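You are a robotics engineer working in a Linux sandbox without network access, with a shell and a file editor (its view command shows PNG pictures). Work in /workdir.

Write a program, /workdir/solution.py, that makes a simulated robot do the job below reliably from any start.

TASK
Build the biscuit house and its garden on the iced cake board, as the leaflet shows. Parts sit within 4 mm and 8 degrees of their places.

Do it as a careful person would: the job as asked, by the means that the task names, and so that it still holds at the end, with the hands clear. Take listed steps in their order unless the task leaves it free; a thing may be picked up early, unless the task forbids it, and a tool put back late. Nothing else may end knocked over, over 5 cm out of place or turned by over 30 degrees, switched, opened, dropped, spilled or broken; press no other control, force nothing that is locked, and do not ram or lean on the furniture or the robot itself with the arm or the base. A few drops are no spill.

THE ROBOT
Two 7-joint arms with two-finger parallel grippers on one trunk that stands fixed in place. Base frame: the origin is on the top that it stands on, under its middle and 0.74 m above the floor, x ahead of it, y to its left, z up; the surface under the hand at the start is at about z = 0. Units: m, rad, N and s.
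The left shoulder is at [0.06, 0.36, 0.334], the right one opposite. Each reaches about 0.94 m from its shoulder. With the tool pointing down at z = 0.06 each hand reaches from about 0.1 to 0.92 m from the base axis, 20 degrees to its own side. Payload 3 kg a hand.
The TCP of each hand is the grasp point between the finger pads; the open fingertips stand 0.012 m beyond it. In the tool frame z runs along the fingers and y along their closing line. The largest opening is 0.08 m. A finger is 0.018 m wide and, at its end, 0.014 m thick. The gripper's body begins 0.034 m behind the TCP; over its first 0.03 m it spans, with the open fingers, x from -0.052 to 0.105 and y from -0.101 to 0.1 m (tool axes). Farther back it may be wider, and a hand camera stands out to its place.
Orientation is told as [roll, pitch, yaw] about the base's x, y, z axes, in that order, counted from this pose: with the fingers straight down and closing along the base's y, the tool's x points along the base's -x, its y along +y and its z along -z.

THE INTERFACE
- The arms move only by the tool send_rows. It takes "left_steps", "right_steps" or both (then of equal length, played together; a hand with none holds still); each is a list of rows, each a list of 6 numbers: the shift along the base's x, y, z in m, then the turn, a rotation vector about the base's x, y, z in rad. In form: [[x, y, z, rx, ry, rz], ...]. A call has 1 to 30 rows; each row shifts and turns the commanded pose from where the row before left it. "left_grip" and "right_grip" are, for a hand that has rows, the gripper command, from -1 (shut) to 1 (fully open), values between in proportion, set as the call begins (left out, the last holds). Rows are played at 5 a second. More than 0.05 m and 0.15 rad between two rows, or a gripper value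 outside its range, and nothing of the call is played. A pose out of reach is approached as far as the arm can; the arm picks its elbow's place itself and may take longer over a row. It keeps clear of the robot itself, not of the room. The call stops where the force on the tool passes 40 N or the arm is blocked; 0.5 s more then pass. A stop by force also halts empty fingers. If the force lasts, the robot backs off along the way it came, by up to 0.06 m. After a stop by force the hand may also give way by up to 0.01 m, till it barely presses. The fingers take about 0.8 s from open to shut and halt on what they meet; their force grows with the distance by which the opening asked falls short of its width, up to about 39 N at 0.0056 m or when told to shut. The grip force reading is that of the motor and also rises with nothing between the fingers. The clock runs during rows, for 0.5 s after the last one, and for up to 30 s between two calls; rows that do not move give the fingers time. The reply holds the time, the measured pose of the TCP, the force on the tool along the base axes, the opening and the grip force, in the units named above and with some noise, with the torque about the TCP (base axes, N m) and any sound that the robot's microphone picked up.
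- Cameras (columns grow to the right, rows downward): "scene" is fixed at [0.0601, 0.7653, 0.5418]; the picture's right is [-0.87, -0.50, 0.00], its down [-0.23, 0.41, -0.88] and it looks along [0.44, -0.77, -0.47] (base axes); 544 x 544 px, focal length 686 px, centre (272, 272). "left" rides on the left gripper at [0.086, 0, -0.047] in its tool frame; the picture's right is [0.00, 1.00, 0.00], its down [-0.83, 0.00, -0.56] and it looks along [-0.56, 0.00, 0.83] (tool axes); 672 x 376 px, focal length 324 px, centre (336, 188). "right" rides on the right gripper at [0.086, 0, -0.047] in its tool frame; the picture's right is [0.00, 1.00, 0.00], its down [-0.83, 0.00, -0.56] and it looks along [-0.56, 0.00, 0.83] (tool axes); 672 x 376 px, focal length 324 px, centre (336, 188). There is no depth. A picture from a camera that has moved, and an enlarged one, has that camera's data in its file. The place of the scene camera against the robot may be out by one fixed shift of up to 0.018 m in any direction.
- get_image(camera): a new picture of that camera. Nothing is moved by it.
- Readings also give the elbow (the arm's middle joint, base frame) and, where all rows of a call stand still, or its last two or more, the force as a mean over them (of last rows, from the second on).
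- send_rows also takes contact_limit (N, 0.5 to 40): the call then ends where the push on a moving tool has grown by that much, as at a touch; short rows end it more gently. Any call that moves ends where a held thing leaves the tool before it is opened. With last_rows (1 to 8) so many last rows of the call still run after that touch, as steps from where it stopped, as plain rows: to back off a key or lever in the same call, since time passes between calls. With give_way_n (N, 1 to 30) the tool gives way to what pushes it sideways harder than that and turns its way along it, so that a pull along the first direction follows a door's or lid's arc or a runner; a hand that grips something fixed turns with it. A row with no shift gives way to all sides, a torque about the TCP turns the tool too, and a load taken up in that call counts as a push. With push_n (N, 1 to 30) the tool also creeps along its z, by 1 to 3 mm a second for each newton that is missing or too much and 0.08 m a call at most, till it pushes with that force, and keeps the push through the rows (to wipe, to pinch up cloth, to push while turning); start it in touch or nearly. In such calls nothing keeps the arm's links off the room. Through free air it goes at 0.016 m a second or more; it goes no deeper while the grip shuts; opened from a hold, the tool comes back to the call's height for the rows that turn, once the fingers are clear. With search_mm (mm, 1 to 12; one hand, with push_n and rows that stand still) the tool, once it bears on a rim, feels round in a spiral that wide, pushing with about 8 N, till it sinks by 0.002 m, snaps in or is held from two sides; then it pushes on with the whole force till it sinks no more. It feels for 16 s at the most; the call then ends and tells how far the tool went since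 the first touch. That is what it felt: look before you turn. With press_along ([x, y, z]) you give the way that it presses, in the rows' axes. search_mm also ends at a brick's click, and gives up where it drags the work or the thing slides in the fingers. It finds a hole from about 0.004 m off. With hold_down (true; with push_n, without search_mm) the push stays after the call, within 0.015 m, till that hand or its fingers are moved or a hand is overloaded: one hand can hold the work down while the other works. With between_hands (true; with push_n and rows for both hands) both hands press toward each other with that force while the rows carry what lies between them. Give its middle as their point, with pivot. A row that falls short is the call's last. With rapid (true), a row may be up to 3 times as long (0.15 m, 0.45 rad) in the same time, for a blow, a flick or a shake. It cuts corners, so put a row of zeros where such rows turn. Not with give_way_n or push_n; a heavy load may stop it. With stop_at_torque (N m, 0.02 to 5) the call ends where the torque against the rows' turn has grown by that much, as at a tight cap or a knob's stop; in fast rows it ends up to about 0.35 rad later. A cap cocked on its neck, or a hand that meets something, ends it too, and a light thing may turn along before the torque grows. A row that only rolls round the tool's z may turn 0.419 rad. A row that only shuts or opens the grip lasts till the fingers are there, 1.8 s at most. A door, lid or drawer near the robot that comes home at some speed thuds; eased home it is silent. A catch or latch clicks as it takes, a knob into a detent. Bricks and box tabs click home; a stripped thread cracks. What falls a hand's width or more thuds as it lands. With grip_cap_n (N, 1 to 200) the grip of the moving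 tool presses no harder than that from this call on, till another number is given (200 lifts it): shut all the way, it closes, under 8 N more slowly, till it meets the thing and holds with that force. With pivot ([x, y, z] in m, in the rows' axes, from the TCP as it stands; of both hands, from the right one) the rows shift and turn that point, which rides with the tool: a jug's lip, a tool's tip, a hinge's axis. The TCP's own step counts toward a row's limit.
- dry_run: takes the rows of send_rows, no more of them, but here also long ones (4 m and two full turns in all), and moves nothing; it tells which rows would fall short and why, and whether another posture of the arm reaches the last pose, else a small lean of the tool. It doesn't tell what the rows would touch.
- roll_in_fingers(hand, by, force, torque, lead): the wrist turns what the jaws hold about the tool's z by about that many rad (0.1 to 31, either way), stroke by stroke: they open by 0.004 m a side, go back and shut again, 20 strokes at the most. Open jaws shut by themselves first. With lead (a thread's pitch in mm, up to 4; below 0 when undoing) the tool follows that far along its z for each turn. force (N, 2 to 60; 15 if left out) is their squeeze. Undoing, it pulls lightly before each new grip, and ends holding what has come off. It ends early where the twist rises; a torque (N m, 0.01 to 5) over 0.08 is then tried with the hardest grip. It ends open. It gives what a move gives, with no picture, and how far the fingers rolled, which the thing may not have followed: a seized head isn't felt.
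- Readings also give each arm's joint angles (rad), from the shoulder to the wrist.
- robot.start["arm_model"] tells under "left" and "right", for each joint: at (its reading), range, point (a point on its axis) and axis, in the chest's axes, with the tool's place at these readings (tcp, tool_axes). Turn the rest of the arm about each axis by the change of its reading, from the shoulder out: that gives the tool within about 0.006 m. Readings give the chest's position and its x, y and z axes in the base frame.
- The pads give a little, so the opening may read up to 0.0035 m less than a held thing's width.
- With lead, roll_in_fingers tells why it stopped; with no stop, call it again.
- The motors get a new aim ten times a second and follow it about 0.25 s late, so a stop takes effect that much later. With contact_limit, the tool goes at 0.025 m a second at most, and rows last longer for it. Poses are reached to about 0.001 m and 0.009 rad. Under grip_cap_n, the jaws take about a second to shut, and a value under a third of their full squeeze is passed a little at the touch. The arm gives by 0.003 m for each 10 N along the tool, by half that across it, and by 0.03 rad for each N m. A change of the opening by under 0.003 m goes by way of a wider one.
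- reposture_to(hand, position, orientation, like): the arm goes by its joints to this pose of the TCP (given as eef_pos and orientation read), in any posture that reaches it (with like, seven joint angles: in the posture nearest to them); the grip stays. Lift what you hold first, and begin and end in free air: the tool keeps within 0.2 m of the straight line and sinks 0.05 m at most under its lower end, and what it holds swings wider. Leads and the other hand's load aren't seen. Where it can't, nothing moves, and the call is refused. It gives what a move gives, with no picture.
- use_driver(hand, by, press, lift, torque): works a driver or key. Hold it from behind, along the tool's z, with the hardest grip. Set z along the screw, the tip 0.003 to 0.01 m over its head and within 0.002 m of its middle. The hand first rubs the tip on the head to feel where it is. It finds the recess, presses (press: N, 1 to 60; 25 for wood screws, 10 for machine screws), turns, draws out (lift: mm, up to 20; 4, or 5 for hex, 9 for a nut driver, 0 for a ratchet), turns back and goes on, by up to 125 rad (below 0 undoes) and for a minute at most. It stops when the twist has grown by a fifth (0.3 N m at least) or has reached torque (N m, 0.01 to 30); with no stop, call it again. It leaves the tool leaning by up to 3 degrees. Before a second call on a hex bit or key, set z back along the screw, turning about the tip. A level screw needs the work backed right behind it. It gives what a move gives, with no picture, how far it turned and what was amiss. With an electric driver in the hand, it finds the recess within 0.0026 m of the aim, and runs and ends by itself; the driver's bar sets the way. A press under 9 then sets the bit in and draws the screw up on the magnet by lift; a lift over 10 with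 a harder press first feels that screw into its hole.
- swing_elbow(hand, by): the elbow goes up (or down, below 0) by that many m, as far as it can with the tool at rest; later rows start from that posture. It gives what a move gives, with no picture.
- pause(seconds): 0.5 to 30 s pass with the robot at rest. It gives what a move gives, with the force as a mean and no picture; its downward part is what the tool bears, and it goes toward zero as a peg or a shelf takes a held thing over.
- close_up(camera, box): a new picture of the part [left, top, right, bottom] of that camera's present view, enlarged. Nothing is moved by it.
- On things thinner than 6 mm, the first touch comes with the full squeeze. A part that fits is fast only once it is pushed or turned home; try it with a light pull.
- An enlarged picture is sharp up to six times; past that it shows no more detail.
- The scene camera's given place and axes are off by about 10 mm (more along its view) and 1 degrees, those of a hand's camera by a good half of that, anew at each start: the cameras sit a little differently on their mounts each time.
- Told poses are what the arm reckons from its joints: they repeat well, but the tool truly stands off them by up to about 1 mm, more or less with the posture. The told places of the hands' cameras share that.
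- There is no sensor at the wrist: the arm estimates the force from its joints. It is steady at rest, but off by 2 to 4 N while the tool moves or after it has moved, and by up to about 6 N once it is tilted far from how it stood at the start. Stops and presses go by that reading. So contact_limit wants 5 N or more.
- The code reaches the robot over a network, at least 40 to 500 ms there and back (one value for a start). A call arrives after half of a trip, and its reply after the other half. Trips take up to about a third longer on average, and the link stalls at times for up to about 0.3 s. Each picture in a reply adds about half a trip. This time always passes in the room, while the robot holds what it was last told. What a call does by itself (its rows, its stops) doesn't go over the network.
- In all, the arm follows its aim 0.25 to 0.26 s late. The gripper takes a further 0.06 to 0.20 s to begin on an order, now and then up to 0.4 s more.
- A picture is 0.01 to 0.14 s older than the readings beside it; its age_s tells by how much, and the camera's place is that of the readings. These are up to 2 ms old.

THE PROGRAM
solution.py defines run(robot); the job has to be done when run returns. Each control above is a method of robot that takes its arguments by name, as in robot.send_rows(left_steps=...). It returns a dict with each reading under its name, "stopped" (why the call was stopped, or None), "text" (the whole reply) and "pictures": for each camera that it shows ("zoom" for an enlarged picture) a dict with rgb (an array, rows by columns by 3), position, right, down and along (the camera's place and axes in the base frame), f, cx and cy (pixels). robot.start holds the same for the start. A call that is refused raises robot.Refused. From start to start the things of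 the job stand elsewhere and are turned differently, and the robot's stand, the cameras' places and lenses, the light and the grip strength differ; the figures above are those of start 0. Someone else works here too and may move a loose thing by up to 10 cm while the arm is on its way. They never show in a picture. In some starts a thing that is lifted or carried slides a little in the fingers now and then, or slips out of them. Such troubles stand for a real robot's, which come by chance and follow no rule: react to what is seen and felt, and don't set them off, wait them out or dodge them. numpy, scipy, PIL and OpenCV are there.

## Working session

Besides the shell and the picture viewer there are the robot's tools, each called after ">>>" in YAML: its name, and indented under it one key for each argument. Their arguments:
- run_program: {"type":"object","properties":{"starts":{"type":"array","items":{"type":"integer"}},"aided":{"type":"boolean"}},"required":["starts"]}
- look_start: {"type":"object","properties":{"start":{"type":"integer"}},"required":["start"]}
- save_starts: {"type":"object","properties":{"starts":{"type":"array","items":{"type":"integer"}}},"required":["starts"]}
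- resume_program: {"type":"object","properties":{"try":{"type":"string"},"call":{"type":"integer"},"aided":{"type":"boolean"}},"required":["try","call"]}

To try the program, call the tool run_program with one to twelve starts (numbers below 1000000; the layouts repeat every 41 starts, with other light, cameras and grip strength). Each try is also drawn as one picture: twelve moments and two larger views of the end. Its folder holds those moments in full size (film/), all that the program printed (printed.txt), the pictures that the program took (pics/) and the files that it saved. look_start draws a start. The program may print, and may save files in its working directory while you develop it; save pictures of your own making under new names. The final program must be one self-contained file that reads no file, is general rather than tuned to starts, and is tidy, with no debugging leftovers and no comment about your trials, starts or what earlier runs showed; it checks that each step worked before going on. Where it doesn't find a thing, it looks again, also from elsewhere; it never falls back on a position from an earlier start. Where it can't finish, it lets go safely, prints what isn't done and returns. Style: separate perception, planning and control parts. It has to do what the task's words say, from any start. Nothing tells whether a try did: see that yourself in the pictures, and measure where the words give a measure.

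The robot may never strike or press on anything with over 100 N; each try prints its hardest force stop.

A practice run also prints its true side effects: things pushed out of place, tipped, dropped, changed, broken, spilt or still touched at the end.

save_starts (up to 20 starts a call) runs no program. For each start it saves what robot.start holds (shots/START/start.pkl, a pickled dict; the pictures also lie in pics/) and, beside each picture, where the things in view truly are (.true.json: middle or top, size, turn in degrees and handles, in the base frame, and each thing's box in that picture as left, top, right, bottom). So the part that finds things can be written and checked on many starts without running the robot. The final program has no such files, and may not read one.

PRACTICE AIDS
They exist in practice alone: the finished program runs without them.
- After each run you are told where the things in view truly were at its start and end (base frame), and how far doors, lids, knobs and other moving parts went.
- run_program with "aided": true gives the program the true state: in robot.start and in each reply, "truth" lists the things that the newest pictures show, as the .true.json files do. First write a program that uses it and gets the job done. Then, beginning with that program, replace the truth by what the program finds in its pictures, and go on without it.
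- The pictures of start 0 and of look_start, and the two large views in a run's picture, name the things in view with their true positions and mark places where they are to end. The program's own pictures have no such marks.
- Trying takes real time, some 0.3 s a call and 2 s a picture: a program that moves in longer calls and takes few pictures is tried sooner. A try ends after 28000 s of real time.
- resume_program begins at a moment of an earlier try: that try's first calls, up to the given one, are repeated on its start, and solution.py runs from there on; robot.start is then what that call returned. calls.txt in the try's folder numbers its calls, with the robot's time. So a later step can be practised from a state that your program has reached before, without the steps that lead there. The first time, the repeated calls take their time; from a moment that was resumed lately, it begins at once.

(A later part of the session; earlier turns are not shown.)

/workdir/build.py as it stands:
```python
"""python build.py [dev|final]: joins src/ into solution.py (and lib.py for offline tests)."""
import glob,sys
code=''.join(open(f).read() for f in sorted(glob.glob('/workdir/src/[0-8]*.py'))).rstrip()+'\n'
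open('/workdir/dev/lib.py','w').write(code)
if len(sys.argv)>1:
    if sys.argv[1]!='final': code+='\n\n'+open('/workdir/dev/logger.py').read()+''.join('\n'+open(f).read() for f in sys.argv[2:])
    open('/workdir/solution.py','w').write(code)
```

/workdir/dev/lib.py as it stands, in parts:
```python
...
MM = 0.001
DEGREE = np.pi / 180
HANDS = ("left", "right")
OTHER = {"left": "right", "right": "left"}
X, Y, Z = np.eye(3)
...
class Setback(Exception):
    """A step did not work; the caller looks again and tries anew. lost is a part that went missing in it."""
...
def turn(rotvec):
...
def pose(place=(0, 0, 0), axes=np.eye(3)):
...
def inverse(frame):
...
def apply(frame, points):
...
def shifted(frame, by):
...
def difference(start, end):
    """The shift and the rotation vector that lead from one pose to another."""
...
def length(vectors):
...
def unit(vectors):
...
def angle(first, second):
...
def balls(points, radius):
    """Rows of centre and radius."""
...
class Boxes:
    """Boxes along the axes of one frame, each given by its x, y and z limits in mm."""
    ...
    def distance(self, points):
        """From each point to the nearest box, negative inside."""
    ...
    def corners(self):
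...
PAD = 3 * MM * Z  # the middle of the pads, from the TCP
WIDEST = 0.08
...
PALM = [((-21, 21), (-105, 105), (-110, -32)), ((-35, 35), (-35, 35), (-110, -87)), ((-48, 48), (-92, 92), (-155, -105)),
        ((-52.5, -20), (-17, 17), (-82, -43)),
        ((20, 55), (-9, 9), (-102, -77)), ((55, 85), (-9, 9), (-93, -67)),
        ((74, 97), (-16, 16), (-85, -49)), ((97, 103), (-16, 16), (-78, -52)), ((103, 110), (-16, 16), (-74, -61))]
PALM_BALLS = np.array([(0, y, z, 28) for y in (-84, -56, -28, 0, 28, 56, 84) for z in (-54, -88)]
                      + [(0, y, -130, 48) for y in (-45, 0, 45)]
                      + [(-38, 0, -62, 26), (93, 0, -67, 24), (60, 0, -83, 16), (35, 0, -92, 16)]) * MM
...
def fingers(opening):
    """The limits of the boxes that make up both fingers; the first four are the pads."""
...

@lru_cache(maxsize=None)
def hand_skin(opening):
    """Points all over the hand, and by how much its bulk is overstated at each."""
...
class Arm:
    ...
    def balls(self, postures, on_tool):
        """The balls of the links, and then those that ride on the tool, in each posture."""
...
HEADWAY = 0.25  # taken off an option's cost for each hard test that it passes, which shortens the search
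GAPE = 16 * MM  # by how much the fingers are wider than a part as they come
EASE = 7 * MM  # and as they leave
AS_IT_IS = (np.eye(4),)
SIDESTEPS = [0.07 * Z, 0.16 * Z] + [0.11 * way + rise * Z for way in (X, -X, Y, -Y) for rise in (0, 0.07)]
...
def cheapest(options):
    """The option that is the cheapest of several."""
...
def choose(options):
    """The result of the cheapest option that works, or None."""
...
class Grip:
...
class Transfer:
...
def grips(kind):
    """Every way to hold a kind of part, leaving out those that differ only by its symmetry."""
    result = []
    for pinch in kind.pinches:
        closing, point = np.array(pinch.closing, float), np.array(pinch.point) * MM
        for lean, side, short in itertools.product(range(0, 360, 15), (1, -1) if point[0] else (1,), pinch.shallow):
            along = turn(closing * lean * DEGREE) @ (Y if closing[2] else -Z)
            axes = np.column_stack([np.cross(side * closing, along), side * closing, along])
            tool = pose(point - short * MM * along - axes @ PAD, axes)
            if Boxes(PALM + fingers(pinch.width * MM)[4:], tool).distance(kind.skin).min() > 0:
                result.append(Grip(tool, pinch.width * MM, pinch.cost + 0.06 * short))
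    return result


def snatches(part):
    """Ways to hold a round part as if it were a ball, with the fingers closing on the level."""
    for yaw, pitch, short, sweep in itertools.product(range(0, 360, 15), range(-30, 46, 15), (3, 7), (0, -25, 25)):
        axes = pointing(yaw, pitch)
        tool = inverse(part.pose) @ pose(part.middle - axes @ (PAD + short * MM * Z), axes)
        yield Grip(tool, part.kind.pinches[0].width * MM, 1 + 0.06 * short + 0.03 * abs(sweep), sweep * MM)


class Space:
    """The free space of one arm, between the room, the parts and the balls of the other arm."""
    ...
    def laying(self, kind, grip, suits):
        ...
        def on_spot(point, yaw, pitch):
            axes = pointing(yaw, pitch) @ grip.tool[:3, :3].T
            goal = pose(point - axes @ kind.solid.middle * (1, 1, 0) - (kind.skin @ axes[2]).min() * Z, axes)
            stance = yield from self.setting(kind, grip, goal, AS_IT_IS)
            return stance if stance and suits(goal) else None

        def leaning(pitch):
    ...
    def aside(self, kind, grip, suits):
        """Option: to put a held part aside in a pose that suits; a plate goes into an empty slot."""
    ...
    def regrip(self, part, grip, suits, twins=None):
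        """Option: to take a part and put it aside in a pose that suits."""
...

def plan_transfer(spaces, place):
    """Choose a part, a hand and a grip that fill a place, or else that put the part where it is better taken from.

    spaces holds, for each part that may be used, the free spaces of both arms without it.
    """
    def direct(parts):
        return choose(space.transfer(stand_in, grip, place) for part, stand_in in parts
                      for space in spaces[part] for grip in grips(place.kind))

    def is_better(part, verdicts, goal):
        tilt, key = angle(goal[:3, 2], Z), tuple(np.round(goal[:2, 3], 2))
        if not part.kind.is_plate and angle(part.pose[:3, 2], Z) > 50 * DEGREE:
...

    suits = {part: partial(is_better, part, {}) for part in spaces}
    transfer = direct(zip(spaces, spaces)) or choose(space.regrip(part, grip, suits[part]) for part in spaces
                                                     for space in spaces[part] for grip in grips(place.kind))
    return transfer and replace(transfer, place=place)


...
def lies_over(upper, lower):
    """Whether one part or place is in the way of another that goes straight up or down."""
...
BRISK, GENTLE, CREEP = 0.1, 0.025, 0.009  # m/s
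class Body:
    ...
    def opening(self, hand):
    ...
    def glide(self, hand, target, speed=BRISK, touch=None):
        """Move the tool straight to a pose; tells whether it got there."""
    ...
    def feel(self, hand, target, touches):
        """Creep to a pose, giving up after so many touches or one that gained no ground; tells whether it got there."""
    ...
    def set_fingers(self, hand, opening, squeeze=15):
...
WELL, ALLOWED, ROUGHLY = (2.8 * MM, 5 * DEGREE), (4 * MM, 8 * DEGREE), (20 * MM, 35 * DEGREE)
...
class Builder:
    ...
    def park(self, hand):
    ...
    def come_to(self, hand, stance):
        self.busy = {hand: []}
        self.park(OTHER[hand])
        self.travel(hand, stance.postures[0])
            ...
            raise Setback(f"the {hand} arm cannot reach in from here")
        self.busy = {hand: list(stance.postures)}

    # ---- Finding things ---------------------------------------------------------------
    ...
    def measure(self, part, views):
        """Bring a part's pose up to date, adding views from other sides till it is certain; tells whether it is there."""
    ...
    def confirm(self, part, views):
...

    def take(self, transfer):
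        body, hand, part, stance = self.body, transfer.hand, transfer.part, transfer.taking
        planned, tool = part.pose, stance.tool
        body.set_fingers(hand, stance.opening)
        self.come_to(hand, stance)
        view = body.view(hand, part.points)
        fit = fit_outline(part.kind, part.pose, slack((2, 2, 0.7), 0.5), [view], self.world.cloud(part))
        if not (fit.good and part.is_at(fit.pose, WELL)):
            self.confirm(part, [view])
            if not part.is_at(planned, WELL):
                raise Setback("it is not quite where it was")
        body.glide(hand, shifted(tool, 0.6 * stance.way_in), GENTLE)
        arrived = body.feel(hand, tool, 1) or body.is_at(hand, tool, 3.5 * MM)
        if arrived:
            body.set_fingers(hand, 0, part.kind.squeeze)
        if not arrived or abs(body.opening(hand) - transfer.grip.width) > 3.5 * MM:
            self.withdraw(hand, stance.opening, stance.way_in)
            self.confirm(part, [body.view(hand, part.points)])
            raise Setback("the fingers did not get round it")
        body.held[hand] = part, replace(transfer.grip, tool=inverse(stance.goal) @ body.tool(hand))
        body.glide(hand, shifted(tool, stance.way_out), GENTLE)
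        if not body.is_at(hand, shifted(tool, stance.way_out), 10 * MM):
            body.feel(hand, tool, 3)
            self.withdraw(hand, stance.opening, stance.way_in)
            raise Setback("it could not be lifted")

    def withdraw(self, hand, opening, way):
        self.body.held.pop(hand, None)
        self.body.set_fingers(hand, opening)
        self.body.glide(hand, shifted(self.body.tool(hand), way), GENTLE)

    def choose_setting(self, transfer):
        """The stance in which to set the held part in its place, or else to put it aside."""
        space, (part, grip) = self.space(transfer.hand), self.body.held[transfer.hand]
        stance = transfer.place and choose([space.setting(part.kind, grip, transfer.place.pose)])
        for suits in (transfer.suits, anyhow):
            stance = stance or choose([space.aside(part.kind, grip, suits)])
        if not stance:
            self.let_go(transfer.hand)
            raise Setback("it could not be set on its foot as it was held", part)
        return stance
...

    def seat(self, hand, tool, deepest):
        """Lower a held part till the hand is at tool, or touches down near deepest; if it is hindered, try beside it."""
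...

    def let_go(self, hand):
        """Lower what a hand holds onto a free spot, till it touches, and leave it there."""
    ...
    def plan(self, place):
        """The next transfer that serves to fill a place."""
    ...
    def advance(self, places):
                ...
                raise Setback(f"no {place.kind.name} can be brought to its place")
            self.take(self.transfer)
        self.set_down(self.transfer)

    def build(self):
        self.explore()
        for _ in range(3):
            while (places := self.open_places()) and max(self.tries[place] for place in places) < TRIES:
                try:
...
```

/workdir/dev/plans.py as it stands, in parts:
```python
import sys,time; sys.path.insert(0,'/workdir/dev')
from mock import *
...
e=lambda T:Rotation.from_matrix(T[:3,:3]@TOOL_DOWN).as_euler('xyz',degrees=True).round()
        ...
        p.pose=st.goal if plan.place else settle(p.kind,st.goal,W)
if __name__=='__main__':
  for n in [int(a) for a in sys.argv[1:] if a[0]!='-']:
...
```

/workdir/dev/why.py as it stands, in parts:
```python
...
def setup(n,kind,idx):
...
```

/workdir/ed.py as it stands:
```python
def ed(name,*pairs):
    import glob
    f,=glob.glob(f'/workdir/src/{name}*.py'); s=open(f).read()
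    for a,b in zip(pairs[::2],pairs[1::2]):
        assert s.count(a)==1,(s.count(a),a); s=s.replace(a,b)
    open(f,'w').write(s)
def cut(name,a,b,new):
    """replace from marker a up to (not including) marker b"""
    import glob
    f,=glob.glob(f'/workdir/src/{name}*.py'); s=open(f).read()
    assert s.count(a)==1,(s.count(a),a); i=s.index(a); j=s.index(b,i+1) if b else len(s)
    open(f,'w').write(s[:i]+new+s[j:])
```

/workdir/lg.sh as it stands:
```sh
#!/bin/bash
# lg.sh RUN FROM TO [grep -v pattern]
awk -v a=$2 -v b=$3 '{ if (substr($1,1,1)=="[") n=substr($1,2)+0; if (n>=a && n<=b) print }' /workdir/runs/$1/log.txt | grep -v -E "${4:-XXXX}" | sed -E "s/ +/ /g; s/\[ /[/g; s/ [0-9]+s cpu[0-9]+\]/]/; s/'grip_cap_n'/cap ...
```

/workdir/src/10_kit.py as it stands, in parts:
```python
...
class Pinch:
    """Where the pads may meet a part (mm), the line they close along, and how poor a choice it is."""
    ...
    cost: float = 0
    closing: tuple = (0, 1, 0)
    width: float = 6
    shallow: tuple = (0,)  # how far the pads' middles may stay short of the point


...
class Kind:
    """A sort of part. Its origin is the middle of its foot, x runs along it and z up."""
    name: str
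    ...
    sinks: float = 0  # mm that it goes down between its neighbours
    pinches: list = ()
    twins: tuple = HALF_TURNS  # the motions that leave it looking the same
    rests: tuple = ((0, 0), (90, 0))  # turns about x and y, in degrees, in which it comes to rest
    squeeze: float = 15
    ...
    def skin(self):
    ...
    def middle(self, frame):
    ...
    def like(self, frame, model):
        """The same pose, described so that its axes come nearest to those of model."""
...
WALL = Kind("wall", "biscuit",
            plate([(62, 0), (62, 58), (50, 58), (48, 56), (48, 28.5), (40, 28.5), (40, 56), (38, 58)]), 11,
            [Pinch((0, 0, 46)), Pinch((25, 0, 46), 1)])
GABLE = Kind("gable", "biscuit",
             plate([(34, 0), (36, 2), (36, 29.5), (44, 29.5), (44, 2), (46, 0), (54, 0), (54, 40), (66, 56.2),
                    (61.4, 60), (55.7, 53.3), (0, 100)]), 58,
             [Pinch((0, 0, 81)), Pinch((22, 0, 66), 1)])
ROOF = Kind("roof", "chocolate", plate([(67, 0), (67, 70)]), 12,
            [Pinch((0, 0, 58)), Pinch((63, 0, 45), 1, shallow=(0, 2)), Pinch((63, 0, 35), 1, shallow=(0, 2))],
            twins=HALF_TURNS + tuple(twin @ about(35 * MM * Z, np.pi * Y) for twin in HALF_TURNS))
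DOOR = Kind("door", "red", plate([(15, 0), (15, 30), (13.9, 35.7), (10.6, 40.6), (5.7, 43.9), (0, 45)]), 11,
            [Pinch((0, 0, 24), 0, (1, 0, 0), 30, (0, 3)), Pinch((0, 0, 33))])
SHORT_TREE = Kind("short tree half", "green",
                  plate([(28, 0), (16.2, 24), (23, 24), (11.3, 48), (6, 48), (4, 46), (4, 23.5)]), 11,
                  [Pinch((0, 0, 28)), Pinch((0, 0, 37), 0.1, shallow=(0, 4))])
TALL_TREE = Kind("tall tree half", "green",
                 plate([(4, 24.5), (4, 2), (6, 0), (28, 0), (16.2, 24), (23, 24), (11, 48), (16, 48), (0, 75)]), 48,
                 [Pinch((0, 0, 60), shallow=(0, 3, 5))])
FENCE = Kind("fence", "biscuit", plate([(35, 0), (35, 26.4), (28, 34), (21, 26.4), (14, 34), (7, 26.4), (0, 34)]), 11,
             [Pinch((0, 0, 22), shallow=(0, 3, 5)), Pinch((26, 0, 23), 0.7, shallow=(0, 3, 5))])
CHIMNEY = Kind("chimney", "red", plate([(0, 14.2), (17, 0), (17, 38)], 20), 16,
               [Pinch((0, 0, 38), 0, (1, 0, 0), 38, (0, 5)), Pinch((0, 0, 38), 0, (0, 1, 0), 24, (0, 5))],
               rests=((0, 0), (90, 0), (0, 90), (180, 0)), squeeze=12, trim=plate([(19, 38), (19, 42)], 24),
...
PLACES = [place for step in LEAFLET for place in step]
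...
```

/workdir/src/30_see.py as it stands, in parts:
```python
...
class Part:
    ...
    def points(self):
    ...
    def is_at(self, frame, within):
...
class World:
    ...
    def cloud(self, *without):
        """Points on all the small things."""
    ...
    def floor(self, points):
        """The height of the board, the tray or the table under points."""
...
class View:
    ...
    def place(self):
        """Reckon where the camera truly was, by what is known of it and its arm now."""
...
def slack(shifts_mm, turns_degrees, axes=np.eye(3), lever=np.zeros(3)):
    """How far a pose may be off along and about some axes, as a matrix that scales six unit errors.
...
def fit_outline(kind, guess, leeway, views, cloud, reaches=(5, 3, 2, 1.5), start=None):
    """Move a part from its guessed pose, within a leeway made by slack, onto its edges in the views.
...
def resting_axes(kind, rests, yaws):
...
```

```bash
cd /workdir && cat > /tmp/e.py <<'E'
from ed import *
ed('10','''    pinches: list = ()
''','''    pinches: list = ()
    edge_pinches: list = ()  # for a plate that lies flat
''',
'''            [Pinch((0, 0, 46)), Pinch((25, 0, 46), 1)])''','''            [Pinch((0, 0, 46)), Pinch((25, 0, 46), 1)],
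            [Pinch((x, 0, 29), x / 100, Z, 58) for x in (0, 14, 28, 53)])''',
'''             [Pinch((0, 0, 81)), Pinch((22, 0, 66), 1)])''','''             [Pinch((0, 0, 81)), Pinch((22, 0, 66), 1)], [Pinch((56, 0, 30.3), 0, Z, 60.6)])''',
'''Pinch((63, 0, 35), 1, shallow=(0, 2))],
''','''Pinch((63, 0, 35), 1, shallow=(0, 2))],
            [Pinch((x, 0, 35), x / 100, Z, 70) for x in (0, 15, 30, 45, 58)],
''',
'''[Pinch((0, 0, 24), 0, (1, 0, 0), 30, (0, 3)), Pinch((0, 0, 33))])''','''[Pinch((0, 0, 24), 0, X, 30, (0, 3)), Pinch((0, 0, 33))], [Pinch((0, 0, z), 0, X, 30) for z in (6, 12)])''',
'''Pinch((0, 0, 37), 0.1, shallow=(0, 4))])''','''Pinch((0, 0, 37), 0.1, shallow=(0, 4))], BRANCH_TIPS)''',
'''[Pinch((0, 0, 60), shallow=(0, 3, 5))])''','''[Pinch((0, 0, 60), shallow=(0, 3, 5))], BRANCH_TIPS)''',
'''SHORT_TREE = Kind(''','''BRANCH_TIPS = [Pinch((0, 0, 1), 0, X, 56), Pinch((0, 0, 24), 0, X, 46)]
SHORT_TREE = Kind(''',
'''Pinch((26, 0, 23), 0.7, shallow=(0, 3, 5))])''','''Pinch((26, 0, 23), 0.7, shallow=(0, 3, 5))],
             [Pinch((0, 0, 10), 0, X, 70), Pinch((28, 0, 17), 0, Z, 34), Pinch((0, 0, 17), 0, Z, 34)])''',
'''[Pinch((0, 0, 38), 0, (1, 0, 0), 38, (0, 5)), Pinch((0, 0, 38), 0, (0, 1, 0), 24, (0, 5))]''','''[Pinch((0, 0, 38), 0, X, 38, (0, 5)), Pinch((0, 0, 38), 0, Y, 24, (0, 5))]''',
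'''    closing: tuple = (0, 1, 0)
''','''    closing: np.ndarray = field(default_factory=Y.copy)
''')
ed('40','''        closing, point = np.array(pinch.closing, float), np.array(pinch.point) * MM
''','''        closing, point = pinch.closing, np.array(pinch.point) * MM
''','''            along = turn(closing * lean * DEGREE) @ (Y if closing[2] else -Z)
            axes = np.column_stack([np.cross(side * closing, along), side * closing, along])
            tool = pose(point - short * MM * along - axes @ PAD, axes)
''','''            along = turn(closing * lean * DEGREE) @ -Z
            tool = pinching(point - short * MM * along, side * closing, along)
''','''@lru_cache(maxsize=None)
def grips(kind):''','''def pinching(pads, closing, along):
    """The tool's pose from the middle of its pads and the directions of its fingers."""
    return pose(pads, np.column_stack([np.cross(closing, along), closing, along])) @ pose(-PAD)


@lru_cache(maxsize=None)
def grips(kind):''','''def snatches(part):''','''def edge_grips(kind):
    """Ways to hold a plate across its edges from over its face, with the fingertips more or less deep."""
    for pinch, lean, side, depth in itertools.product(kind.edge_pinches, range(-30, 31, 15), (1, -1), (6, 1.5)):
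        along = turn(pinch.closing * lean * DEGREE) @ Y
        tool = pinching(np.array(pinch.point) * MM, side * pinch.closing, along)
        tips = Boxes(fingers(0), tool).corners()[:, 1].max()
        yield Grip(shifted(tool, (depth * MM - tips) * Y), pinch.width * MM, pinch.cost + abs(lean) / 40 - depth / 10 + 0.6)


def sharing(held, grip):
    """Option: for one hand to come and take a part with a grip, and for the one that held it to leave."""
    giver = Boxes(PALM + fingers(held.width) + fingers(held.width + EASE), held.tool)
    taker, room = Boxes(PALM + fingers(grip.width + GAPE), grip.tool).skin(7 * MM), 1
    for back, way in itertools.product(np.linspace(0, APART, 9), (-grip.tool[:3, 2], held.tool[:3, 2])):
        room = min(room, giver.distance(taker + back * way).min())
        if room < 6 * MM:
            return None
    yield 4 * max(0, 1 - room / 0.025) ** 2 - HEADWAY
    return grip


def snatches(part):''','''AS_IT_IS = (''','''APART = 0.12  # how far the hands go straight to and from a part that passes between them
MEETING = np.array([0.36, 0, 0.33])  # where they meet
AS_IT_IS = (''',
'''            stance = yield from self.setting(kind, grip, goal, AS_IT_IS)
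            return stance if stance and suits(goal) else None
''','''            if suits(goal):
                return (yield from self.setting(kind, grip, goal, AS_IT_IS))
''','''key = angle(goal[:3, 2], Z), tuple(np.round(goal[:2, 3], 2))''','''key = angle(goal[:3, 2], Z), tuple(np.round(part.kind.middle(goal)[:2], 2))''',
'''def plan_transfer(spaces, place):''','''def handover(giver, taker, part, held, place):
    """Option: to pass a held part to the other hand so that it can be set down; gives a Stance and a Transfer."""
    def meeting(grip, turns):
        yield 0.1 * length(turns)
        first, second = held.tool[:3, 2], grip.tool[:3, 2]
        inward = unit(taker.arm.points[0] - giver.arm.points[0])
        upright = Rotation.align_vectors([-Z, inward], unit(np.array([first + second, first - second])))[0]
        axes = turn(turns) @ upright.as_matrix()
        frame = pose(MEETING - axes @ part.kind.solid.middle, axes)
        widths = held.width, min(held.width + EASE, WIDEST)
        giving = yield from giver.stance(frame @ held.tool, widths, 0 * Z, -APART * axes @ first)
        if giving:
            beside = Space(taker.world, taker.arm, giver.arm.balls(giving.postures, PALM_BALLS[:0]), [part])
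            taking = yield from beside.stance(frame @ grip.tool, (grip.width + GAPE, grip.width), -APART * axes @ second, 0 * Z)
            return taking and (giving, Transfer(taker.arm.hand, part, grip, replace(taking, goal=frame), place))

    def option(grip, direct):
        yield grip.cost + 3 * (not direct)
        setting = taker.setting(part.kind, grip, place.pose) if direct else taker.aside(part.kind, grip, anyhow)
        if (yield from sharing(held, grip)) and (yield from setting):
            turns = np.array(list(itertools.product((0, -25, 25), (0, -25, 25), (0, -35, 35, -70, 70)))) * DEGREE
            return (yield from cheapest(meeting(grip, one) for one in turns))

    return cheapest(option(replace(grip, tool=twin @ grip.tool), direct)
                    for grip in grips(part.kind) for twin in part.kind.twins for direct in {False, bool(place)})


def plan_transfer(spaces, place):''','''    suits = {part: partial(is_better, part, {}) for part in spaces}
    transfer = direct(zip(spaces, spaces)) or choose(space.regrip(part, grip, suits[part]) for part in spaces
                                                     for space in spaces[part] for grip in grips(place.kind))
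''','''    def with_both_hands(part, grip, giver, taker):
        yield grip.cost
        taking = yield from giver.taking(part, grip)
        if taking and (yield from handover(giver, taker, part, grip, place)):
            return Transfer(giver.arm.hand, part, grip, taking)

    suits = {part: partial(is_better, part, {}) for part in spaces}
    transfer = (direct(zip(spaces, spaces))
                or choose(space.regrip(part, grip, suits[part])
                          for part in spaces for space in spaces[part] for grip in grips(place.kind))
                or choose(with_both_hands(part, grip, *pair) for part in spaces
                          for pair in itertools.permutations(spaces[part]) for grip in edge_grips(place.kind)))
''')
ed('60','''        self.busy = {hand: []}
        self.park(OTHER[hand])''','''        self.busy = {side: [] for side in (hand, *self.body.held)}
        self.park(OTHER[hand])''','''        self.busy = {hand: list(stance.postures)}
''','''        self.busy[hand] = list(stance.postures)
''','''            self.take(self.transfer)
        self.set_down(self.transfer)
''','''            self.take(self.transfer)
        stance = self.choose_setting(self.transfer) or self.hand_over(self.transfer)
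        if not stance:
            self.let_go(self.transfer.hand)
            raise Setback("it could not be set on its foot as it was held", self.transfer.part)
        self.set_down(self.transfer.hand, stance)
''')
cut('60','    def take(self','    def seat(','''    def take(self, transfer):
        body, hand, part, stance = self.body, transfer.hand, transfer.part, transfer.taking
        planned, lifted = part.pose, shifted(stance.tool, stance.way_out)
        body.set_fingers(hand, stance.opening)
        self.come_to(hand, stance)
        view = body.view(hand, part.points)
        fit = fit_outline(part.kind, part.pose, slack((2, 2, 0.7), 0.5), [view], self.world.cloud(part))
        if not (fit.good and part.is_at(fit.pose, WELL)):
            self.confirm(part, [view])
            if not part.is_at(planned, WELL):
                raise Setback("it is not quite where it was")
        if not self.grasp(transfer):
            self.confirm(part, [body.view(hand, part.points)])
            raise Setback("the fingers did not get round it")
        body.glide(hand, lifted, GENTLE)
        if not body.is_at(hand, lifted, 10 * MM):
            body.feel(hand, stance.tool, 3)
            self.withdraw(hand, stance.opening, stance.way_in)
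            raise Setback("it could not be lifted")

    def grasp(self, transfer):
        """Reach in and shut the fingers; tells whether they hold the part, and comes back out if not."""
        body, hand, stance = self.body, transfer.hand, transfer.taking
        body.glide(hand, shifted(stance.tool, 0.6 * stance.way_in), GENTLE)
        arrived = body.feel(hand, stance.tool, 1) or body.is_at(hand, stance.tool, 3.5 * MM)
        if arrived:
            body.set_fingers(hand, 0, transfer.part.kind.squeeze)
        if arrived and abs(body.opening(hand) - transfer.grip.width) < 3.5 * MM:
            body.held[hand] = transfer.part, replace(transfer.grip, tool=inverse(stance.goal) @ body.tool(hand))
        else:
            self.withdraw(hand, stance.opening, shifted(stance.tool, stance.way_in)[:3, 3] - body.tool(hand)[:3, 3])
        return hand in body.held

    def withdraw(self, hand, opening, way):
        self.body.held.pop(hand, None)
        self.body.set_fingers(hand, opening)
        self.body.glide(hand, shifted(self.body.tool(hand), way), GENTLE)

    def choose_setting(self, transfer):
        """The stance in which to set the held part in its place, or else to put it aside, or None."""
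        space, (part, grip) = self.space(transfer.hand), self.body.held[transfer.hand]
        stance = transfer.place and choose([space.setting(part.kind, grip, transfer.place.pose)])
        for suits in (transfer.suits, anyhow):
            stance = stance or choose([space.aside(part.kind, grip, suits)])
        return stance

    def aim(self, hand, stance):
        """Carry a part to a stance and see how it sits in the fingers; gives the tool pose that makes up for that."""
        body, (part, grip) = self.body, self.body.held[hand]
        target = stance.tool @ inverse(grip.tool)
        self.come_to(hand, stance)
        self.measure(part, [body.view(hand, part.points)])
        grip.tool = inverse(part.pose) @ body.tool(hand)
        tool = part.kind.like(target, part.pose) @ grip.tool
        change = difference(stance.tool, tool)
        if length(change[:3]) > 4 * MM or length(change[3:]) > 6 * DEGREE:
            raise Setback("it has slid in the fingers")
        return tool

    def hand_over(self, transfer):
        """Pass the held part to the other hand; gives the stance in which that sets it down, or None."""
        body, giver, taker, part = self.body, transfer.hand, OTHER[transfer.hand], transfer.part
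        self.busy = {}
        meeting = choose([handover(self.space(giver), self.space(taker, part), *body.held[giver], transfer.place)])
        if not meeting:
            return None
        giving, takeover = meeting
        body.glide(giver, self.aim(giver, giving), GENTLE)
        body.set_fingers(taker, takeover.taking.opening)
        self.come_to(taker, takeover.taking)
        if not self.grasp(takeover):
            raise Setback("the other hand did not get hold of it")
        self.transfer = takeover
        self.withdraw(giver, giving.opening, giving.way_out)
        del self.busy[giver]
        return self.choose_setting(takeover)

    def set_down(self, hand, stance):
        body, (part, grip) = self.body, self.body.held[hand]
        tool = self.aim(hand, stance)
        if not self.seat(hand, tool, part.kind.like(stance.goal, part.pose) @ grip.tool):
            body.glide(hand, shifted(tool, stance.way_in), GENTLE)
            for other in list(self.world.parts):
                if other is not part and lies_over(part, other):
                    self.confirm(other, [])
            raise Setback("it met something on the way down")
        self.withdraw(hand, stance.opening, stance.way_out)
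        part.pose = stance.goal
        self.confirm(part, [body.view(side, part.points) for side in HANDS])

''')
E
python - < /tmp/e.py && python build.py && cat > dev/flat.py <<'E'
"""plan the recovery of plates that lie flat"""
import sys; sys.path.insert(0,'/workdir/dev')
from plans import *
from why import setup
def flat(kind,x,y,yaw,W):
    R=resting_axes(kind,[1],[yaw])[0]; T=pose(np.array([x,y,0])-R@kind.solid.middle,R); sk=apply(T,kind.skin); T=shifted(T,-(sk[:,2]-W.floor(sk)).min()*Z)
    sk=apply(T,kind.skin); near=cKDTree(sk[:,:2]).query(W.fixtures[:,:2])[0]<.002
    if near.any(): T=shifted(T,max(0,W.fixtures[near,2].max()-sk[:,2].min())*Z)
    return T
def go(b,W,p,pl,tag):
    b.confirm=lambda *a:None; t=time.time(); plan=b.plan(pl); msg='%s %s %.0fs'%(tag,fmt(p.pose),time.time()-t)
    if not plan: return print(msg,'NOPLAN',flush=True)
    g=replace(plan.grip,tool=inverse(plan.taking.goal)@plan.taking.tool); t=time.time()
    msg+=' %s %s g%s'%(plan.hand[0],e(plan.taking.tool),(g.tool[:3,3]*1e3).round())
    if plan.part is not p: return print(msg,'moves',plan.part.kind.name,flush=True)
    m=choose([handover(b.space(plan.hand,p),b.space(OTHER[plan.hand],p),p,g,pl)])
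    print(msg,'%.0fs'%(time.time()-t),m and '%s %s g%s %s'%(e(m[0].tool),e(m[1].taking.tool),(m[1].grip.tool[:3,3]*1e3).round(),'direct' if choose([b.space(m[1].hand,p).setting(p.kind,m[1].grip,pl.pose)]) else 'slot'),flush=True)
if __name__=='__main__':
    rng=np.random.default_rng(int(sys.argv[1]))
    for idx in eval(sys.argv[2]):
        kind=PLACES[idx][0]; b,W,p=setup(0,kind,idx)
        for _ in range(99):
            p.pose=flat(kind,rng.uniform(.22,.47),rng.uniform(.17,.4)*(1 if kind in (WALL,GABLE,ROOF) else -1),rng.uniform(0,360),W)
            if cKDTree(np.vstack([q.skin for q in W.parts if q is not p])).query(p.skin)[0].min()>.003: break
        go(b,W,p,W.places[idx],kind.name[:5])
E
(timeout 500 python dev/flat.py 0 "[1,3,6]" > /tmp/pl1.txt 2>&1 & timeout 500 python dev/flat.py 1 "[4,9,11,13]" > /tmp/pl2.txt 2>&1; wait); cat /tmp/pl1.txt /tmp/pl2.txt | sed -E 's/ +/ /g' | cut -c1-210
```

```text
wall [239.2 381.8 23. ] [ 90. 0. -31.4] 11s r [ -0. 35. -31.] g[ 2. 8. 29.] 2s [-49. 9. 118.] [ 44. -25. 134.] g[-26. 0. 49.] direct
gable [452.9 407.6 23. ] [90. 0. 1.] 5s l [-0. 15. 1.] g[-55. 12. 30.] 1s [-22. -32. -53.] [38. -5. 6.] g[25. 0. 68.] direct
door [ 232.2 -365.2 13. ] [ 90. 0. -166.3] 8s NOPLAN
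short [ 279.8 -359.2 13. ] [ 90. 0. 109.2] 21s l [-0. 0. 19.] g[ 0. 10. 1.] 9s [ 0. -45. -125.] [-45. 0. 145.] g[ 0. 0. 40.] direct
tall [ 311.9 -231.6 13. ] [ 90. 0. 145.1] 21s NOPLAN
fence [ 287.9 -230.3 13. ] [ 90. 0. -89.9] 79s l [ 0. -7. -94.] g[-25. 12. 17.] 10s [-45. -11. -45.] [ 46. 5. -40.] g[28. 0. 29.] direct
```

```bash
cd /workdir && python build.py dev
```

```text
(no output)
```

>>> run_program:
  starts: [37,9,4,6,8,10]
  aided: true

```text
start 37: the program ran to its end; ended at 1286 s after 655 calls; force stops 0; side effects: none; picture: runs/021_start37/film.png
truly, at the start (base frame, m): biscuit wall middle [0.24, 0.285, 0.039], turned -90.0 degrees; biscuit roof middle [0.332, 0.285, 0.045], turned -90.0 degrees; biscuit gable middle [0.424, 0.285, 0.06], turned -90.0 degrees; biscuit fence middle [0.36, -0.24, 0.027], turned -90.0 degrees; short tree half middle [0.415, -0.24, 0.034], turned -90.0 degrees; tall tree half middle [0.47, -0.24, 0.048], turned -90.0 degrees; biscuit wall middle [0.286, 0.285, 0.039], turned -90.0 degrees; biscuit roof middle [0.378, 0.285, 0.045], turned -90.0 degrees; biscuit gable middle [0.47, 0.285, 0.06], turned -90.0 degrees; biscuit fence middle [0.36, -0.345, 0.027], turned -90.0 degrees; short tree half middle [0.415, -0.345, 0.034], turned -90.0 degrees; tall tree half middle [0.47, -0.345, 0.048], turned -90.0 degrees; biscuit door middle [0.305, -0.24, 0.032], turned -90.0 degrees; biscuit chimney middle [0.157, -0.23, 0.021], turned -81.0 degrees; yellow gumdrop middle [0.324, -0.196, 0.02], turned -98.0 degrees; purple gumdrop middle [0.181, -0.234, 0.01], turned -117.0 degrees
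truly, at the end (base frame, m): biscuit wall middle [0.39, 0.095, 0.052], turned -180.0 degrees; biscuit roof middle [0.39, 0.024, 0.101], turned 0.0 degrees; biscuit gable middle [0.434, 0.054, 0.073], turned 90.0 degrees; biscuit fence middle [0.258, 0.111, 0.04], turned -89.0 degrees; short tree half middle [0.422, -0.069, 0.047], turned -91.0 degrees; tall tree half middle [0.35, -0.12, 0.061], turned 180.0 degrees; biscuit wall middle [0.39, 0.015, 0.052], turned 180.0 degrees; biscuit roof middle [0.39, 0.085, 0.102], turned 180.0 degrees; biscuit gable middle [0.346, 0.054, 0.073], turned -90.0 degrees; biscuit fence middle [0.258, 0.0, 0.04], turned 89.0 degrees; short tree half middle [0.35, -0.12, 0.047], turned -89.0 degrees; tall tree half middle [0.422, -0.069, 0.061], turned 180.0 degrees; biscuit door middle [0.326, 0.056, 0.045], turned 89.0 degrees; biscuit chimney middle [0.389, 0.055, 0.138], turned 90.0 degrees; yellow gumdrop middle [0.318, -0.045, 0.033], turned -131.0 degrees; purple gumdrop middle [0.269, -0.083, 0.033], turned 44.0 degrees
At the fence: it has slid in the fingers.
At the fence: it has slid in the fingers.
The house and its garden are built.
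calls 611 views 153 clock 1286.1 cpu 163

start 9: the program ran to its end; ended at 1083 s after 539 calls; force stops 0; side effects: none; picture: runs/021_start9/film.png
truly, at the start (base frame, m): biscuit wall middle [0.24, 0.185, 0.039], turned -90.0 degrees; biscuit roof middle [0.332, 0.185, 0.045], turned -90.0 degrees; biscuit gable middle [0.424, 0.185, 0.06], turned -90.0 degrees; biscuit fence middle [0.36, -0.34, 0.027], turned -90.0 degrees; short tree half middle [0.415, -0.34, 0.034], turned -90.0 degrees; tall tree half middle [0.47, -0.34, 0.048], turned -90.0 degrees; biscuit wall middle [0.286, 0.185, 0.039], turned -90.0 degrees; biscuit roof middle [0.378, 0.185, 0.045], turned -90.0 degrees; biscuit gable middle [0.47, 0.185, 0.06], turned -90.0 degrees; biscuit fence middle [0.36, -0.445, 0.027], turned -90.0 degrees; short tree half middle [0.415, -0.445, 0.034], turned -90.0 degrees; tall tree half middle [0.47, -0.445, 0.048], turned -90.0 degrees; biscuit door middle [0.305, -0.34, 0.032], turned -90.0 degrees; biscuit chimney middle [0.252, -0.384, 0.031], turned 50.0 degrees; yellow gumdrop middle [0.518, -0.456, 0.01], turned -104.0 degrees; purple gumdrop middle [0.245, -0.539, 0.01], turned 157.0 degrees
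truly, at the end (base frame, m): biscuit wall middle [0.39, -0.084, 0.052], turned 180.0 degrees; biscuit roof middle [0.389, -0.015, 0.102], turned 0.0 degrees; biscuit gable middle [0.433, -0.045, 0.073], turned -90.0 degrees; biscuit fence middle [0.256, 0.01, 0.04], turned -90.0 degrees; short tree half middle [0.35, -0.219, 0.047], turned -89.0 degrees; tall tree half middle [0.423, -0.17, 0.061], turned 1.0 degrees; biscuit wall middle [0.39, -0.004, 0.052], turned -180.0 degrees; biscuit roof middle [0.39, -0.075, 0.102], turned 0.0 degrees; biscuit gable middle [0.345, -0.045, 0.073], turned -90.0 degrees; biscuit fence middle [0.257, -0.1, 0.04], turned 90.0 degrees; short tree half middle [0.424, -0.169, 0.047], turned -90.0 degrees; tall tree half middle [0.35, -0.219, 0.061], turned -179.0 degrees; biscuit door middle [0.326, -0.046, 0.045], turned 89.0 degrees; biscuit chimney middle [0.389, -0.045, 0.138], turned 90.0 degrees; yellow gumdrop middle [0.32, -0.145, 0.033], turned -163.0 degrees; purple gumdrop middle [0.27, -0.182, 0.033], turned -117.0 degrees
The house and its garden are built.
calls 505 views 132 clock 1083.0 cpu 112

start 4: the program ran to its end; ended at 1347 s after 622 calls; force stops 0; side effects: none; picture: runs/021_start4/film.png
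truly, at the start (base frame, m): biscuit wall middle [0.24, 0.285, 0.039], turned -90.0 degrees; biscuit roof middle [0.332, 0.285, 0.045], turned -90.0 degrees; biscuit gable middle [0.424, 0.285, 0.06], turned -90.0 degrees; biscuit fence middle [0.36, -0.24, 0.027], turned -90.0 degrees; short tree half middle [0.415, -0.24, 0.034], turned -90.0 degrees; tall tree half middle [0.47, -0.24, 0.048], turned -90.0 degrees; biscuit wall middle [0.286, 0.285, 0.039], turned -90.0 degrees; biscuit roof middle [0.378, 0.285, 0.045], turned -90.0 degrees; biscuit gable middle [0.47, 0.285, 0.06], turned -90.0 degrees; biscuit fence middle [0.36, -0.345, 0.027], turned -90.0 degrees; short tree half middle [0.415, -0.345, 0.034], turned -90.0 degrees; tall tree half middle [0.47, -0.345, 0.048], turned -90.0 degrees; biscuit door middle [0.305, -0.24, 0.032], turned -90.0 degrees; biscuit chimney middle [0.258, -0.387, 0.031], turned 121.0 degrees; yellow gumdrop middle [0.204, -0.196, 0.01], turned 94.0 degrees; purple gumdrop middle [0.355, -0.423, 0.01], turned 68.0 degrees
truly, at the end (base frame, m): biscuit wall middle [0.391, 0.095, 0.052], turned -180.0 degrees; biscuit roof middle [0.39, 0.024, 0.102], turned 0.0 degrees; biscuit gable middle [0.435, 0.055, 0.073], turned 90.0 degrees; biscuit fence middle [0.257, 0.11, 0.04], turned -89.0 degrees; short tree half middle [0.349, -0.121, 0.047], turned -91.0 degrees; tall tree half middle [0.423, -0.07, 0.061], turned -1.0 degrees; biscuit wall middle [0.39, 0.015, 0.052], turned 180.0 degrees; biscuit roof middle [0.39, 0.084, 0.102], turned 0.0 degrees; biscuit gable middle [0.347, 0.054, 0.073], turned -90.0 degrees; biscuit fence middle [0.256, 0.0, 0.04], turned 89.0 degrees; short tree half middle [0.423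, -0.071, 0.047], turned -91.0 degrees; tall tree half middle [0.35, -0.12, 0.061], turned -180.0 degrees; biscuit door middle [0.326, 0.056, 0.045], turned 90.0 degrees; biscuit chimney middle [0.389, 0.054, 0.138], turned -90.0 degrees; yellow gumdrop middle [0.319, -0.044, 0.033], turned -161.0 degrees; purple gumdrop middle [0.27, -0.083, 0.033], turned 5.0 degrees
At the purple gumdrop: the purple gumdrop is not where it was.
The house and its garden are built.
calls 587 views 158 clock 1346.6 cpu 145

start 6: the program ran to its end; ended at 1213 s after 537 calls; force stops 0; side effects: none; picture: runs/021_start6/film.png
truly, at the start (base frame, m): biscuit wall middle [0.24, 0.235, 0.039], turned -90.0 degrees; biscuit roof middle [0.332, 0.235, 0.045], turned -90.0 degrees; biscuit gable middle [0.424, 0.235, 0.06], turned -90.0 degrees; biscuit fence middle [0.36, -0.29, 0.027], turned -90.0 degrees; short tree half middle [0.415, -0.29, 0.034], turned -90.0 degrees; tall tree half middle [0.47, -0.29, 0.048], turned -90.0 degrees; biscuit wall middle [0.286, 0.235, 0.039], turned -90.0 degrees; biscuit roof middle [0.378, 0.235, 0.045], turned -90.0 degrees; biscuit gable middle [0.47, 0.235, 0.06], turned -90.0 degrees; biscuit fence middle [0.36, -0.395, 0.027], turned -90.0 degrees; short tree half middle [0.415, -0.395, 0.034], turned -90.0 degrees; tall tree half middle [0.47, -0.395, 0.048], turned -90.0 degrees; biscuit door middle [0.305, -0.29, 0.032], turned -90.0 degrees; biscuit chimney middle [0.531, -0.245, 0.021], turned -140.0 degrees; orange gumdrop middle [0.376, -0.484, 0.01], turned -158.0 degrees; biscuit house leaflet middle [0.62, 0.135, 0.133], turned -90.0 degrees
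truly, at the end (base frame, m): biscuit wall middle [0.39, 0.045, 0.052], turned 180.0 degrees; biscuit roof middle [0.391, -0.025, 0.101], turned 0.0 degrees; biscuit gable middle [0.347, 0.005, 0.073], turned 90.0 degrees; biscuit fence middle [0.257, 0.06, 0.04], turned -89.0 degrees; short tree half middle [0.422, -0.12, 0.047], turned -90.0 degrees; tall tree half middle [0.423, -0.119, 0.061], turned 0.0 degrees; biscuit wall middle [0.39, -0.035, 0.052], turned 180.0 degrees; biscuit roof middle [0.39, 0.035, 0.101], turned 180.0 degrees; biscuit gable middle [0.434, 0.005, 0.073], turned -90.0 degrees; biscuit fence middle [0.257, -0.049, 0.04], turned 89.0 degrees; short tree half middle [0.35, -0.171, 0.047], turned -90.0 degrees; tall tree half middle [0.35, -0.17, 0.061], turned 180.0 degrees; biscuit door middle [0.327, 0.005, 0.045], turned 90.0 degrees; biscuit chimney middle [0.39, 0.005, 0.138], turned 90.0 degrees; yellow gumdrop middle [0.32, -0.095, 0.033], turned 49.0 degrees; purple gumdrop middle [0.27, -0.133, 0.033], turned 14.0 degrees
The house and its garden are built.
calls 501 views 139 clock 1213.1 cpu 130

start 8: the program ran to its end; ended at 1065 s after 553 calls; force stops 0; side effects: none; picture: runs/021_start8/film.png
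truly, at the start (base frame, m): biscuit wall middle [0.24, 0.285, 0.039], turned -90.0 degrees; biscuit roof middle [0.332, 0.285, 0.045], turned -90.0 degrees; biscuit gable middle [0.424, 0.285, 0.06], turned -90.0 degrees; biscuit fence middle [0.36, -0.24, 0.027], turned -90.0 degrees; short tree half middle [0.415, -0.24, 0.034], turned -90.0 degrees; tall tree half middle [0.47, -0.24, 0.048], turned -90.0 degrees; biscuit wall middle [0.286, 0.285, 0.039], turned -90.0 degrees; biscuit roof middle [0.378, 0.285, 0.045], turned -90.0 degrees; biscuit gable middle [0.47, 0.285, 0.06], turned -90.0 degrees; biscuit fence middle [0.36, -0.345, 0.027], turned -90.0 degrees; short tree half middle [0.415, -0.345, 0.034], turned -90.0 degrees; tall tree half middle [0.47, -0.345, 0.048], turned -90.0 degrees; biscuit door middle [0.305, -0.24, 0.032], turned -90.0 degrees; biscuit chimney middle [0.532, -0.322, 0.021], turned -120.0 degrees; yellow gumdrop middle [0.231, -0.235, 0.02], turned -77.0 degrees; purple gumdrop middle [0.2, -0.277, 0.01], turned -4.0 degrees
truly, at the end (base frame, m): biscuit wall middle [0.39, 0.095, 0.052], turned -180.0 degrees; biscuit roof middle [0.39, 0.024, 0.102], turned 0.0 degrees; biscuit gable middle [0.434, 0.055, 0.073], turned 90.0 degrees; biscuit fence middle [0.257, 0.109, 0.04], turned -89.0 degrees; short tree half middle [0.349, -0.12, 0.047], turned -90.0 degrees; tall tree half middle [0.424, -0.07, 0.061], turned -1.0 degrees; biscuit wall middle [0.39, 0.015, 0.052], turned -180.0 degrees; biscuit roof middle [0.389, 0.085, 0.102], turned -180.0 degrees; biscuit gable middle [0.346, 0.054, 0.073], turned -89.0 degrees; biscuit fence middle [0.257, 0.0, 0.04], turned 89.0 degrees; short tree half middle [0.423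, -0.071, 0.047], turned -90.0 degrees; tall tree half middle [0.35, -0.12, 0.061], turned -179.0 degrees; biscuit door middle [0.326, 0.055, 0.045], turned 90.0 degrees; biscuit chimney middle [0.391, 0.055, 0.138], turned -90.0 degrees; yellow gumdrop middle [0.319, -0.045, 0.033], turned 32.0 degrees; purple gumdrop middle [0.27, -0.083, 0.033], turned 19.0 degrees
The house and its garden are built.
calls 516 views 130 clock 1065.2 cpu 94

start 10: the program ran to its end; ended at 1094 s after 544 calls; force stops 0; side effects: none; picture: runs/021_start10/film.png
truly, at the start (base frame, m): biscuit wall middle [0.24, 0.285, 0.039], turned -90.0 degrees; biscuit roof middle [0.332, 0.285, 0.045], turned -90.0 degrees; biscuit gable middle [0.424, 0.285, 0.06], turned -90.0 degrees; biscuit fence middle [0.36, -0.24, 0.027], turned -90.0 degrees; short tree half middle [0.415, -0.24, 0.034], turned -90.0 degrees; tall tree half middle [0.47, -0.24, 0.048], turned -90.0 degrees; biscuit wall middle [0.286, 0.285, 0.039], turned -90.0 degrees; biscuit roof middle [0.378, 0.285, 0.045], turned -90.0 degrees; biscuit gable middle [0.47, 0.285, 0.06], turned -90.0 degrees; biscuit fence middle [0.36, -0.345, 0.027], turned -90.0 degrees; short tree half middle [0.415, -0.345, 0.034], turned -90.0 degrees; tall tree half middle [0.47, -0.345, 0.048], turned -90.0 degrees; biscuit door middle [0.305, -0.24, 0.032], turned -90.0 degrees; biscuit chimney middle [0.473, -0.446, 0.021], turned -172.0 degrees; yellow gumdrop middle [0.524, -0.38, 0.01], turned 105.0 degrees; purple gumdrop middle [0.16, 0.074, 0.01], turned 139.0 degrees
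truly, at the end (base frame, m): biscuit wall middle [0.39, 0.095, 0.052], turned -180.0 degrees; biscuit roof middle [0.39, 0.024, 0.101], turned 0.0 degrees; biscuit gable middle [0.435, 0.054, 0.073], turned 90.0 degrees; biscuit fence middle [0.257, 0.11, 0.04], turned -90.0 degrees; short tree half middle [0.423, -0.069, 0.047], turned -91.0 degrees; tall tree half middle [0.424, -0.07, 0.061], turned -1.0 degrees; biscuit wall middle [0.39, 0.014, 0.052], turned 180.0 degrees; biscuit roof middle [0.39, 0.084, 0.101], turned 0.0 degrees; biscuit gable middle [0.346, 0.055, 0.073], turned -90.0 degrees; biscuit fence middle [0.258, 0.0, 0.04], turned 90.0 degrees; short tree half middle [0.35, -0.12, 0.047], turned -89.0 degrees; tall tree half middle [0.351, -0.121, 0.061], turned 180.0 degrees; biscuit door middle [0.326, 0.054, 0.045], turned 90.0 degrees; biscuit chimney middle [0.392, 0.054, 0.138], turned 90.0 degrees; yellow gumdrop middle [0.321, -0.045, 0.033], turned 12.0 degrees; purple gumdrop middle [0.27, -0.084, 0.033], turned 108.0 degrees
The house and its garden are built.
calls 509 views 131 clock 1093.6 cpu 98
```

```bash
cd /workdir; cat > dev/slides.py <<'E'
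import re,glob,sys,numpy as np
for f in sorted(sum([glob.glob(f'/workdir/runs/{a}*/log.txt') for a in sys.argv[1:]],[])):
    out=[]; held=False
    for l in open(f):
        if "_grip': -1.0" in l: held=True
        elif "_grip'" in l: held=False
        m=re.match(r'\[(\d+) .*track (\w+).*moved \[(.*)\] \[(.*)\]',l)
        if m and held:
            a=np.array(m[3].split(),float); b=np.array(m[4].split(),float)
            if np.linalg.norm(a)>2.5 or np.linalg.norm(b)>3: out.append('%s %s %.0fmm %.0fd'%(m[1],m[2],np.linalg.norm(a),np.linalg.norm(b)))
    print(f.split('/')[-2],'; '.join(out))
E
python dev/slides.py 019 020 021; ./lg.sh 021_start37 395 450 "repost|view" 170 | head -40
```

```text
019_start0 
019_start1 474 yellow 3mm 0d; 565 orange 3mm 1d
019_start11 426 orange 5mm 9d; 429 orange 3mm 0d; 432 orange 6mm 14d
019_start14 
019_start3 
019_start32 
019_start37 185 door 4mm 0d
019_start5 357 fence 3mm 4d
020_start10 
020_start12 
020_start13 
020_start15 
020_start17 
020_start18 
020_start4 
020_start6 
020_start8 
020_start9 427 wall 1mm 3d
021_start10 
021_start37 383 fence 9mm 5d; 392 fence 12mm 10d; 430 fence 11mm 1d
021_start4 
021_start6 445 yellow 4mm 1d
021_start8 285 short 3mm 0d
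021_start9 
[402] track fence [100, 101] [259.4 111.2 78.7] [-0.4 0. 89.5] sup 0.99 n 112 rough 0.07 doubt 0.95 moved [1. -0.5 0.5] [-0.3 -0.1 -0.3]
[403] rows right 8 [-1.5 -0.6 -39. 0.8 6.7 8.3] -> [0.2571, 0.1162, 0.0784] [-0.012, 0.691, 1.575] F [-0.6, -0.5, -2.5] w 0.0044 14.5 
[404] rows right 10 [0. 1. -16.9 -6.2 3.6 -0.2] {lim: 7} -> [0.2569, 0.1175, 0.0615] [-0.004, 0.703, 1.579] F [-0.8, 0.3, -1.2] w 0.0044 14.6 
[405] rows right 4 [0. 0. 0. 0. 0. 0.] {cap: 15, 'right_grip': -0.68} -> [0.2568, 0.1175, 0.0614] [-0.003, 0.705, 1.58] F [-0.5, -0.3, -1.1] w 0.0133 0.1 
[406] rows right 15 [-0.9 44.9 53.7 0. 0. 0. ] -> [0.2552, 0.162, 0.116] [-0.003, 0.703, 1.58] F [-0.4, -0.3, -2.0] w 0.0133 0.0 
[408] track fence [102, 103] [257.5 111.3 22.3] [0.7 -0.1 90.2] sup 0.98 n 125 rough 0.11 doubt 0.94 moved [0.6 0.1 -0.4] [0.7 -0.1 0.3]
[408] >> advance fence 1
[408] >> take left [360.3 -344.4 9.8] [0.1 0.3 90. ] grip [4. 0. 29.] tool [0. 30. 90.] q [0.7 1.1 0.5 1.6 -0.5 0.2 -3.3]
[409] rows left 4 [0. 0. 0. 0. 0. 0.] {cap: 15, 'left_grip': -0.45} -> [0.4642, 0.3159, 0.1898] [0.0, -0.801, -2.354] F [-0.9, -2.0, -2.8] w 0.0224 0.0 
[409] >> come_to left [360.4 -340.2 38.7] [0. 30. 90.] goal [360.3 -344.4 9.8] [0.1 0.3 90. ]
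[417] rows left 6 [-1.1 -13. -23. 3.8 0.3 1.5] -> [0.3589, -0.3209, 0.072] [0.006, 0.533, 1.573] F [-0.2, -1.1, -1.5] w 0.0224 0.1 
[418] rows left 22 [-0. -19.9 -33.3 3.8 -1.3 0.6] {lim: 7} -> [0.3589, -0.3406, 0.0391] [-0.002, 0.52, 1.569] F [-1.6, -0.8, -2.4] w 0.0224 0.0 
[419] rows left 9 [0. 0. 0. 0. 0. 0.] {cap: 15, 'left_grip': -1.0} -> [0.3588, -0.3406, 0.0392] [-0.002, 0.52, 1.569] F [-2.0, -0.6, -2.1] w 0.0048 15.7 
[420] rows left 12 [0.2 0.2 59.5 -9.2 5.7 0.7] -> [0.3591, -0.3408, 0.0993] [0.007, 0.524, 1.574] F [0.2, -1.2, -1.7] w 0.0044 14.1 
[420] >> come_to left [257.7 -3.5 52.1] [-0. 29. -90.] goal [257.6 0.6 22.7] [0. 0. -90.]
[430] track fence [105, 106] [258.5 0.2 68.5] [-0.8 -1. -90. ] sup 0.99 n 159 rough 0.09 doubt 1.16 moved [0.4 -0.4 -10.8] [-0.9 -1. 0.2]
[430] !! advance it has slid in the fingers
[430] >> advance fence 1
[430] >> come_to left [257.4 -3.8 62.9] [1. 30. -90.] goal [257.6 0.6 22.7] [0. 0. -90.]
[439] track fence [107, 108] [258.4 0.8 79.5] [-0.3 -0.2 -89.7] sup 0.99 n 140 rough 0.06 doubt 0.97 moved [0.2 -0.6 0.2] [-0.2 0. 0.3]
[440] rows left 8 [-1. -0.3 -39.9 2.8 -5. -5.4] -> [0.2569, -0.0035, 0.079] [0.018, 0.534, -1.574] F [-2.0, -1.5, -0.7] w 0.0044 14.2 
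[441] rows left 10 [-0.4 -0.3 -16.6 -2.3 2.9 1.2] {lim: 7} -> [0.2568, -0.0037, 0.0622] [0.017, 0.532, -1.574] F [-1.9, 0.2, -0.1] w 0.0044 14.5 
[442] rows left 4 [0. 0. 0. 0. 0. 0.] {cap: 15, 'left_grip': -0.68} -> [0.2566, -0.0037, 0.0621] [0.018, 0.532, -1.569] F [-1.2, -0.8, -1.0] w 0.0126 0.0 
[443] rows left 14 [-0.8 -35.5 60.3 0. 0. 0. ] -> [0.2552, -0.039, 0.1223] [0.018, 0.53, -1.569] F [-0.3, -2.3, -2.6] w 0.0126 0.1 
[445] track fence [109, 110] [257.4 1. 22.4] [-0.8 -0.1 -90.4] sup 0.99 n 137 rough 0.08 doubt 0.95 moved [-0.4 -0.2 -0.3] [-0.8 -0.1 -0.3]
[445] >> advance orange gumdrop 3
```

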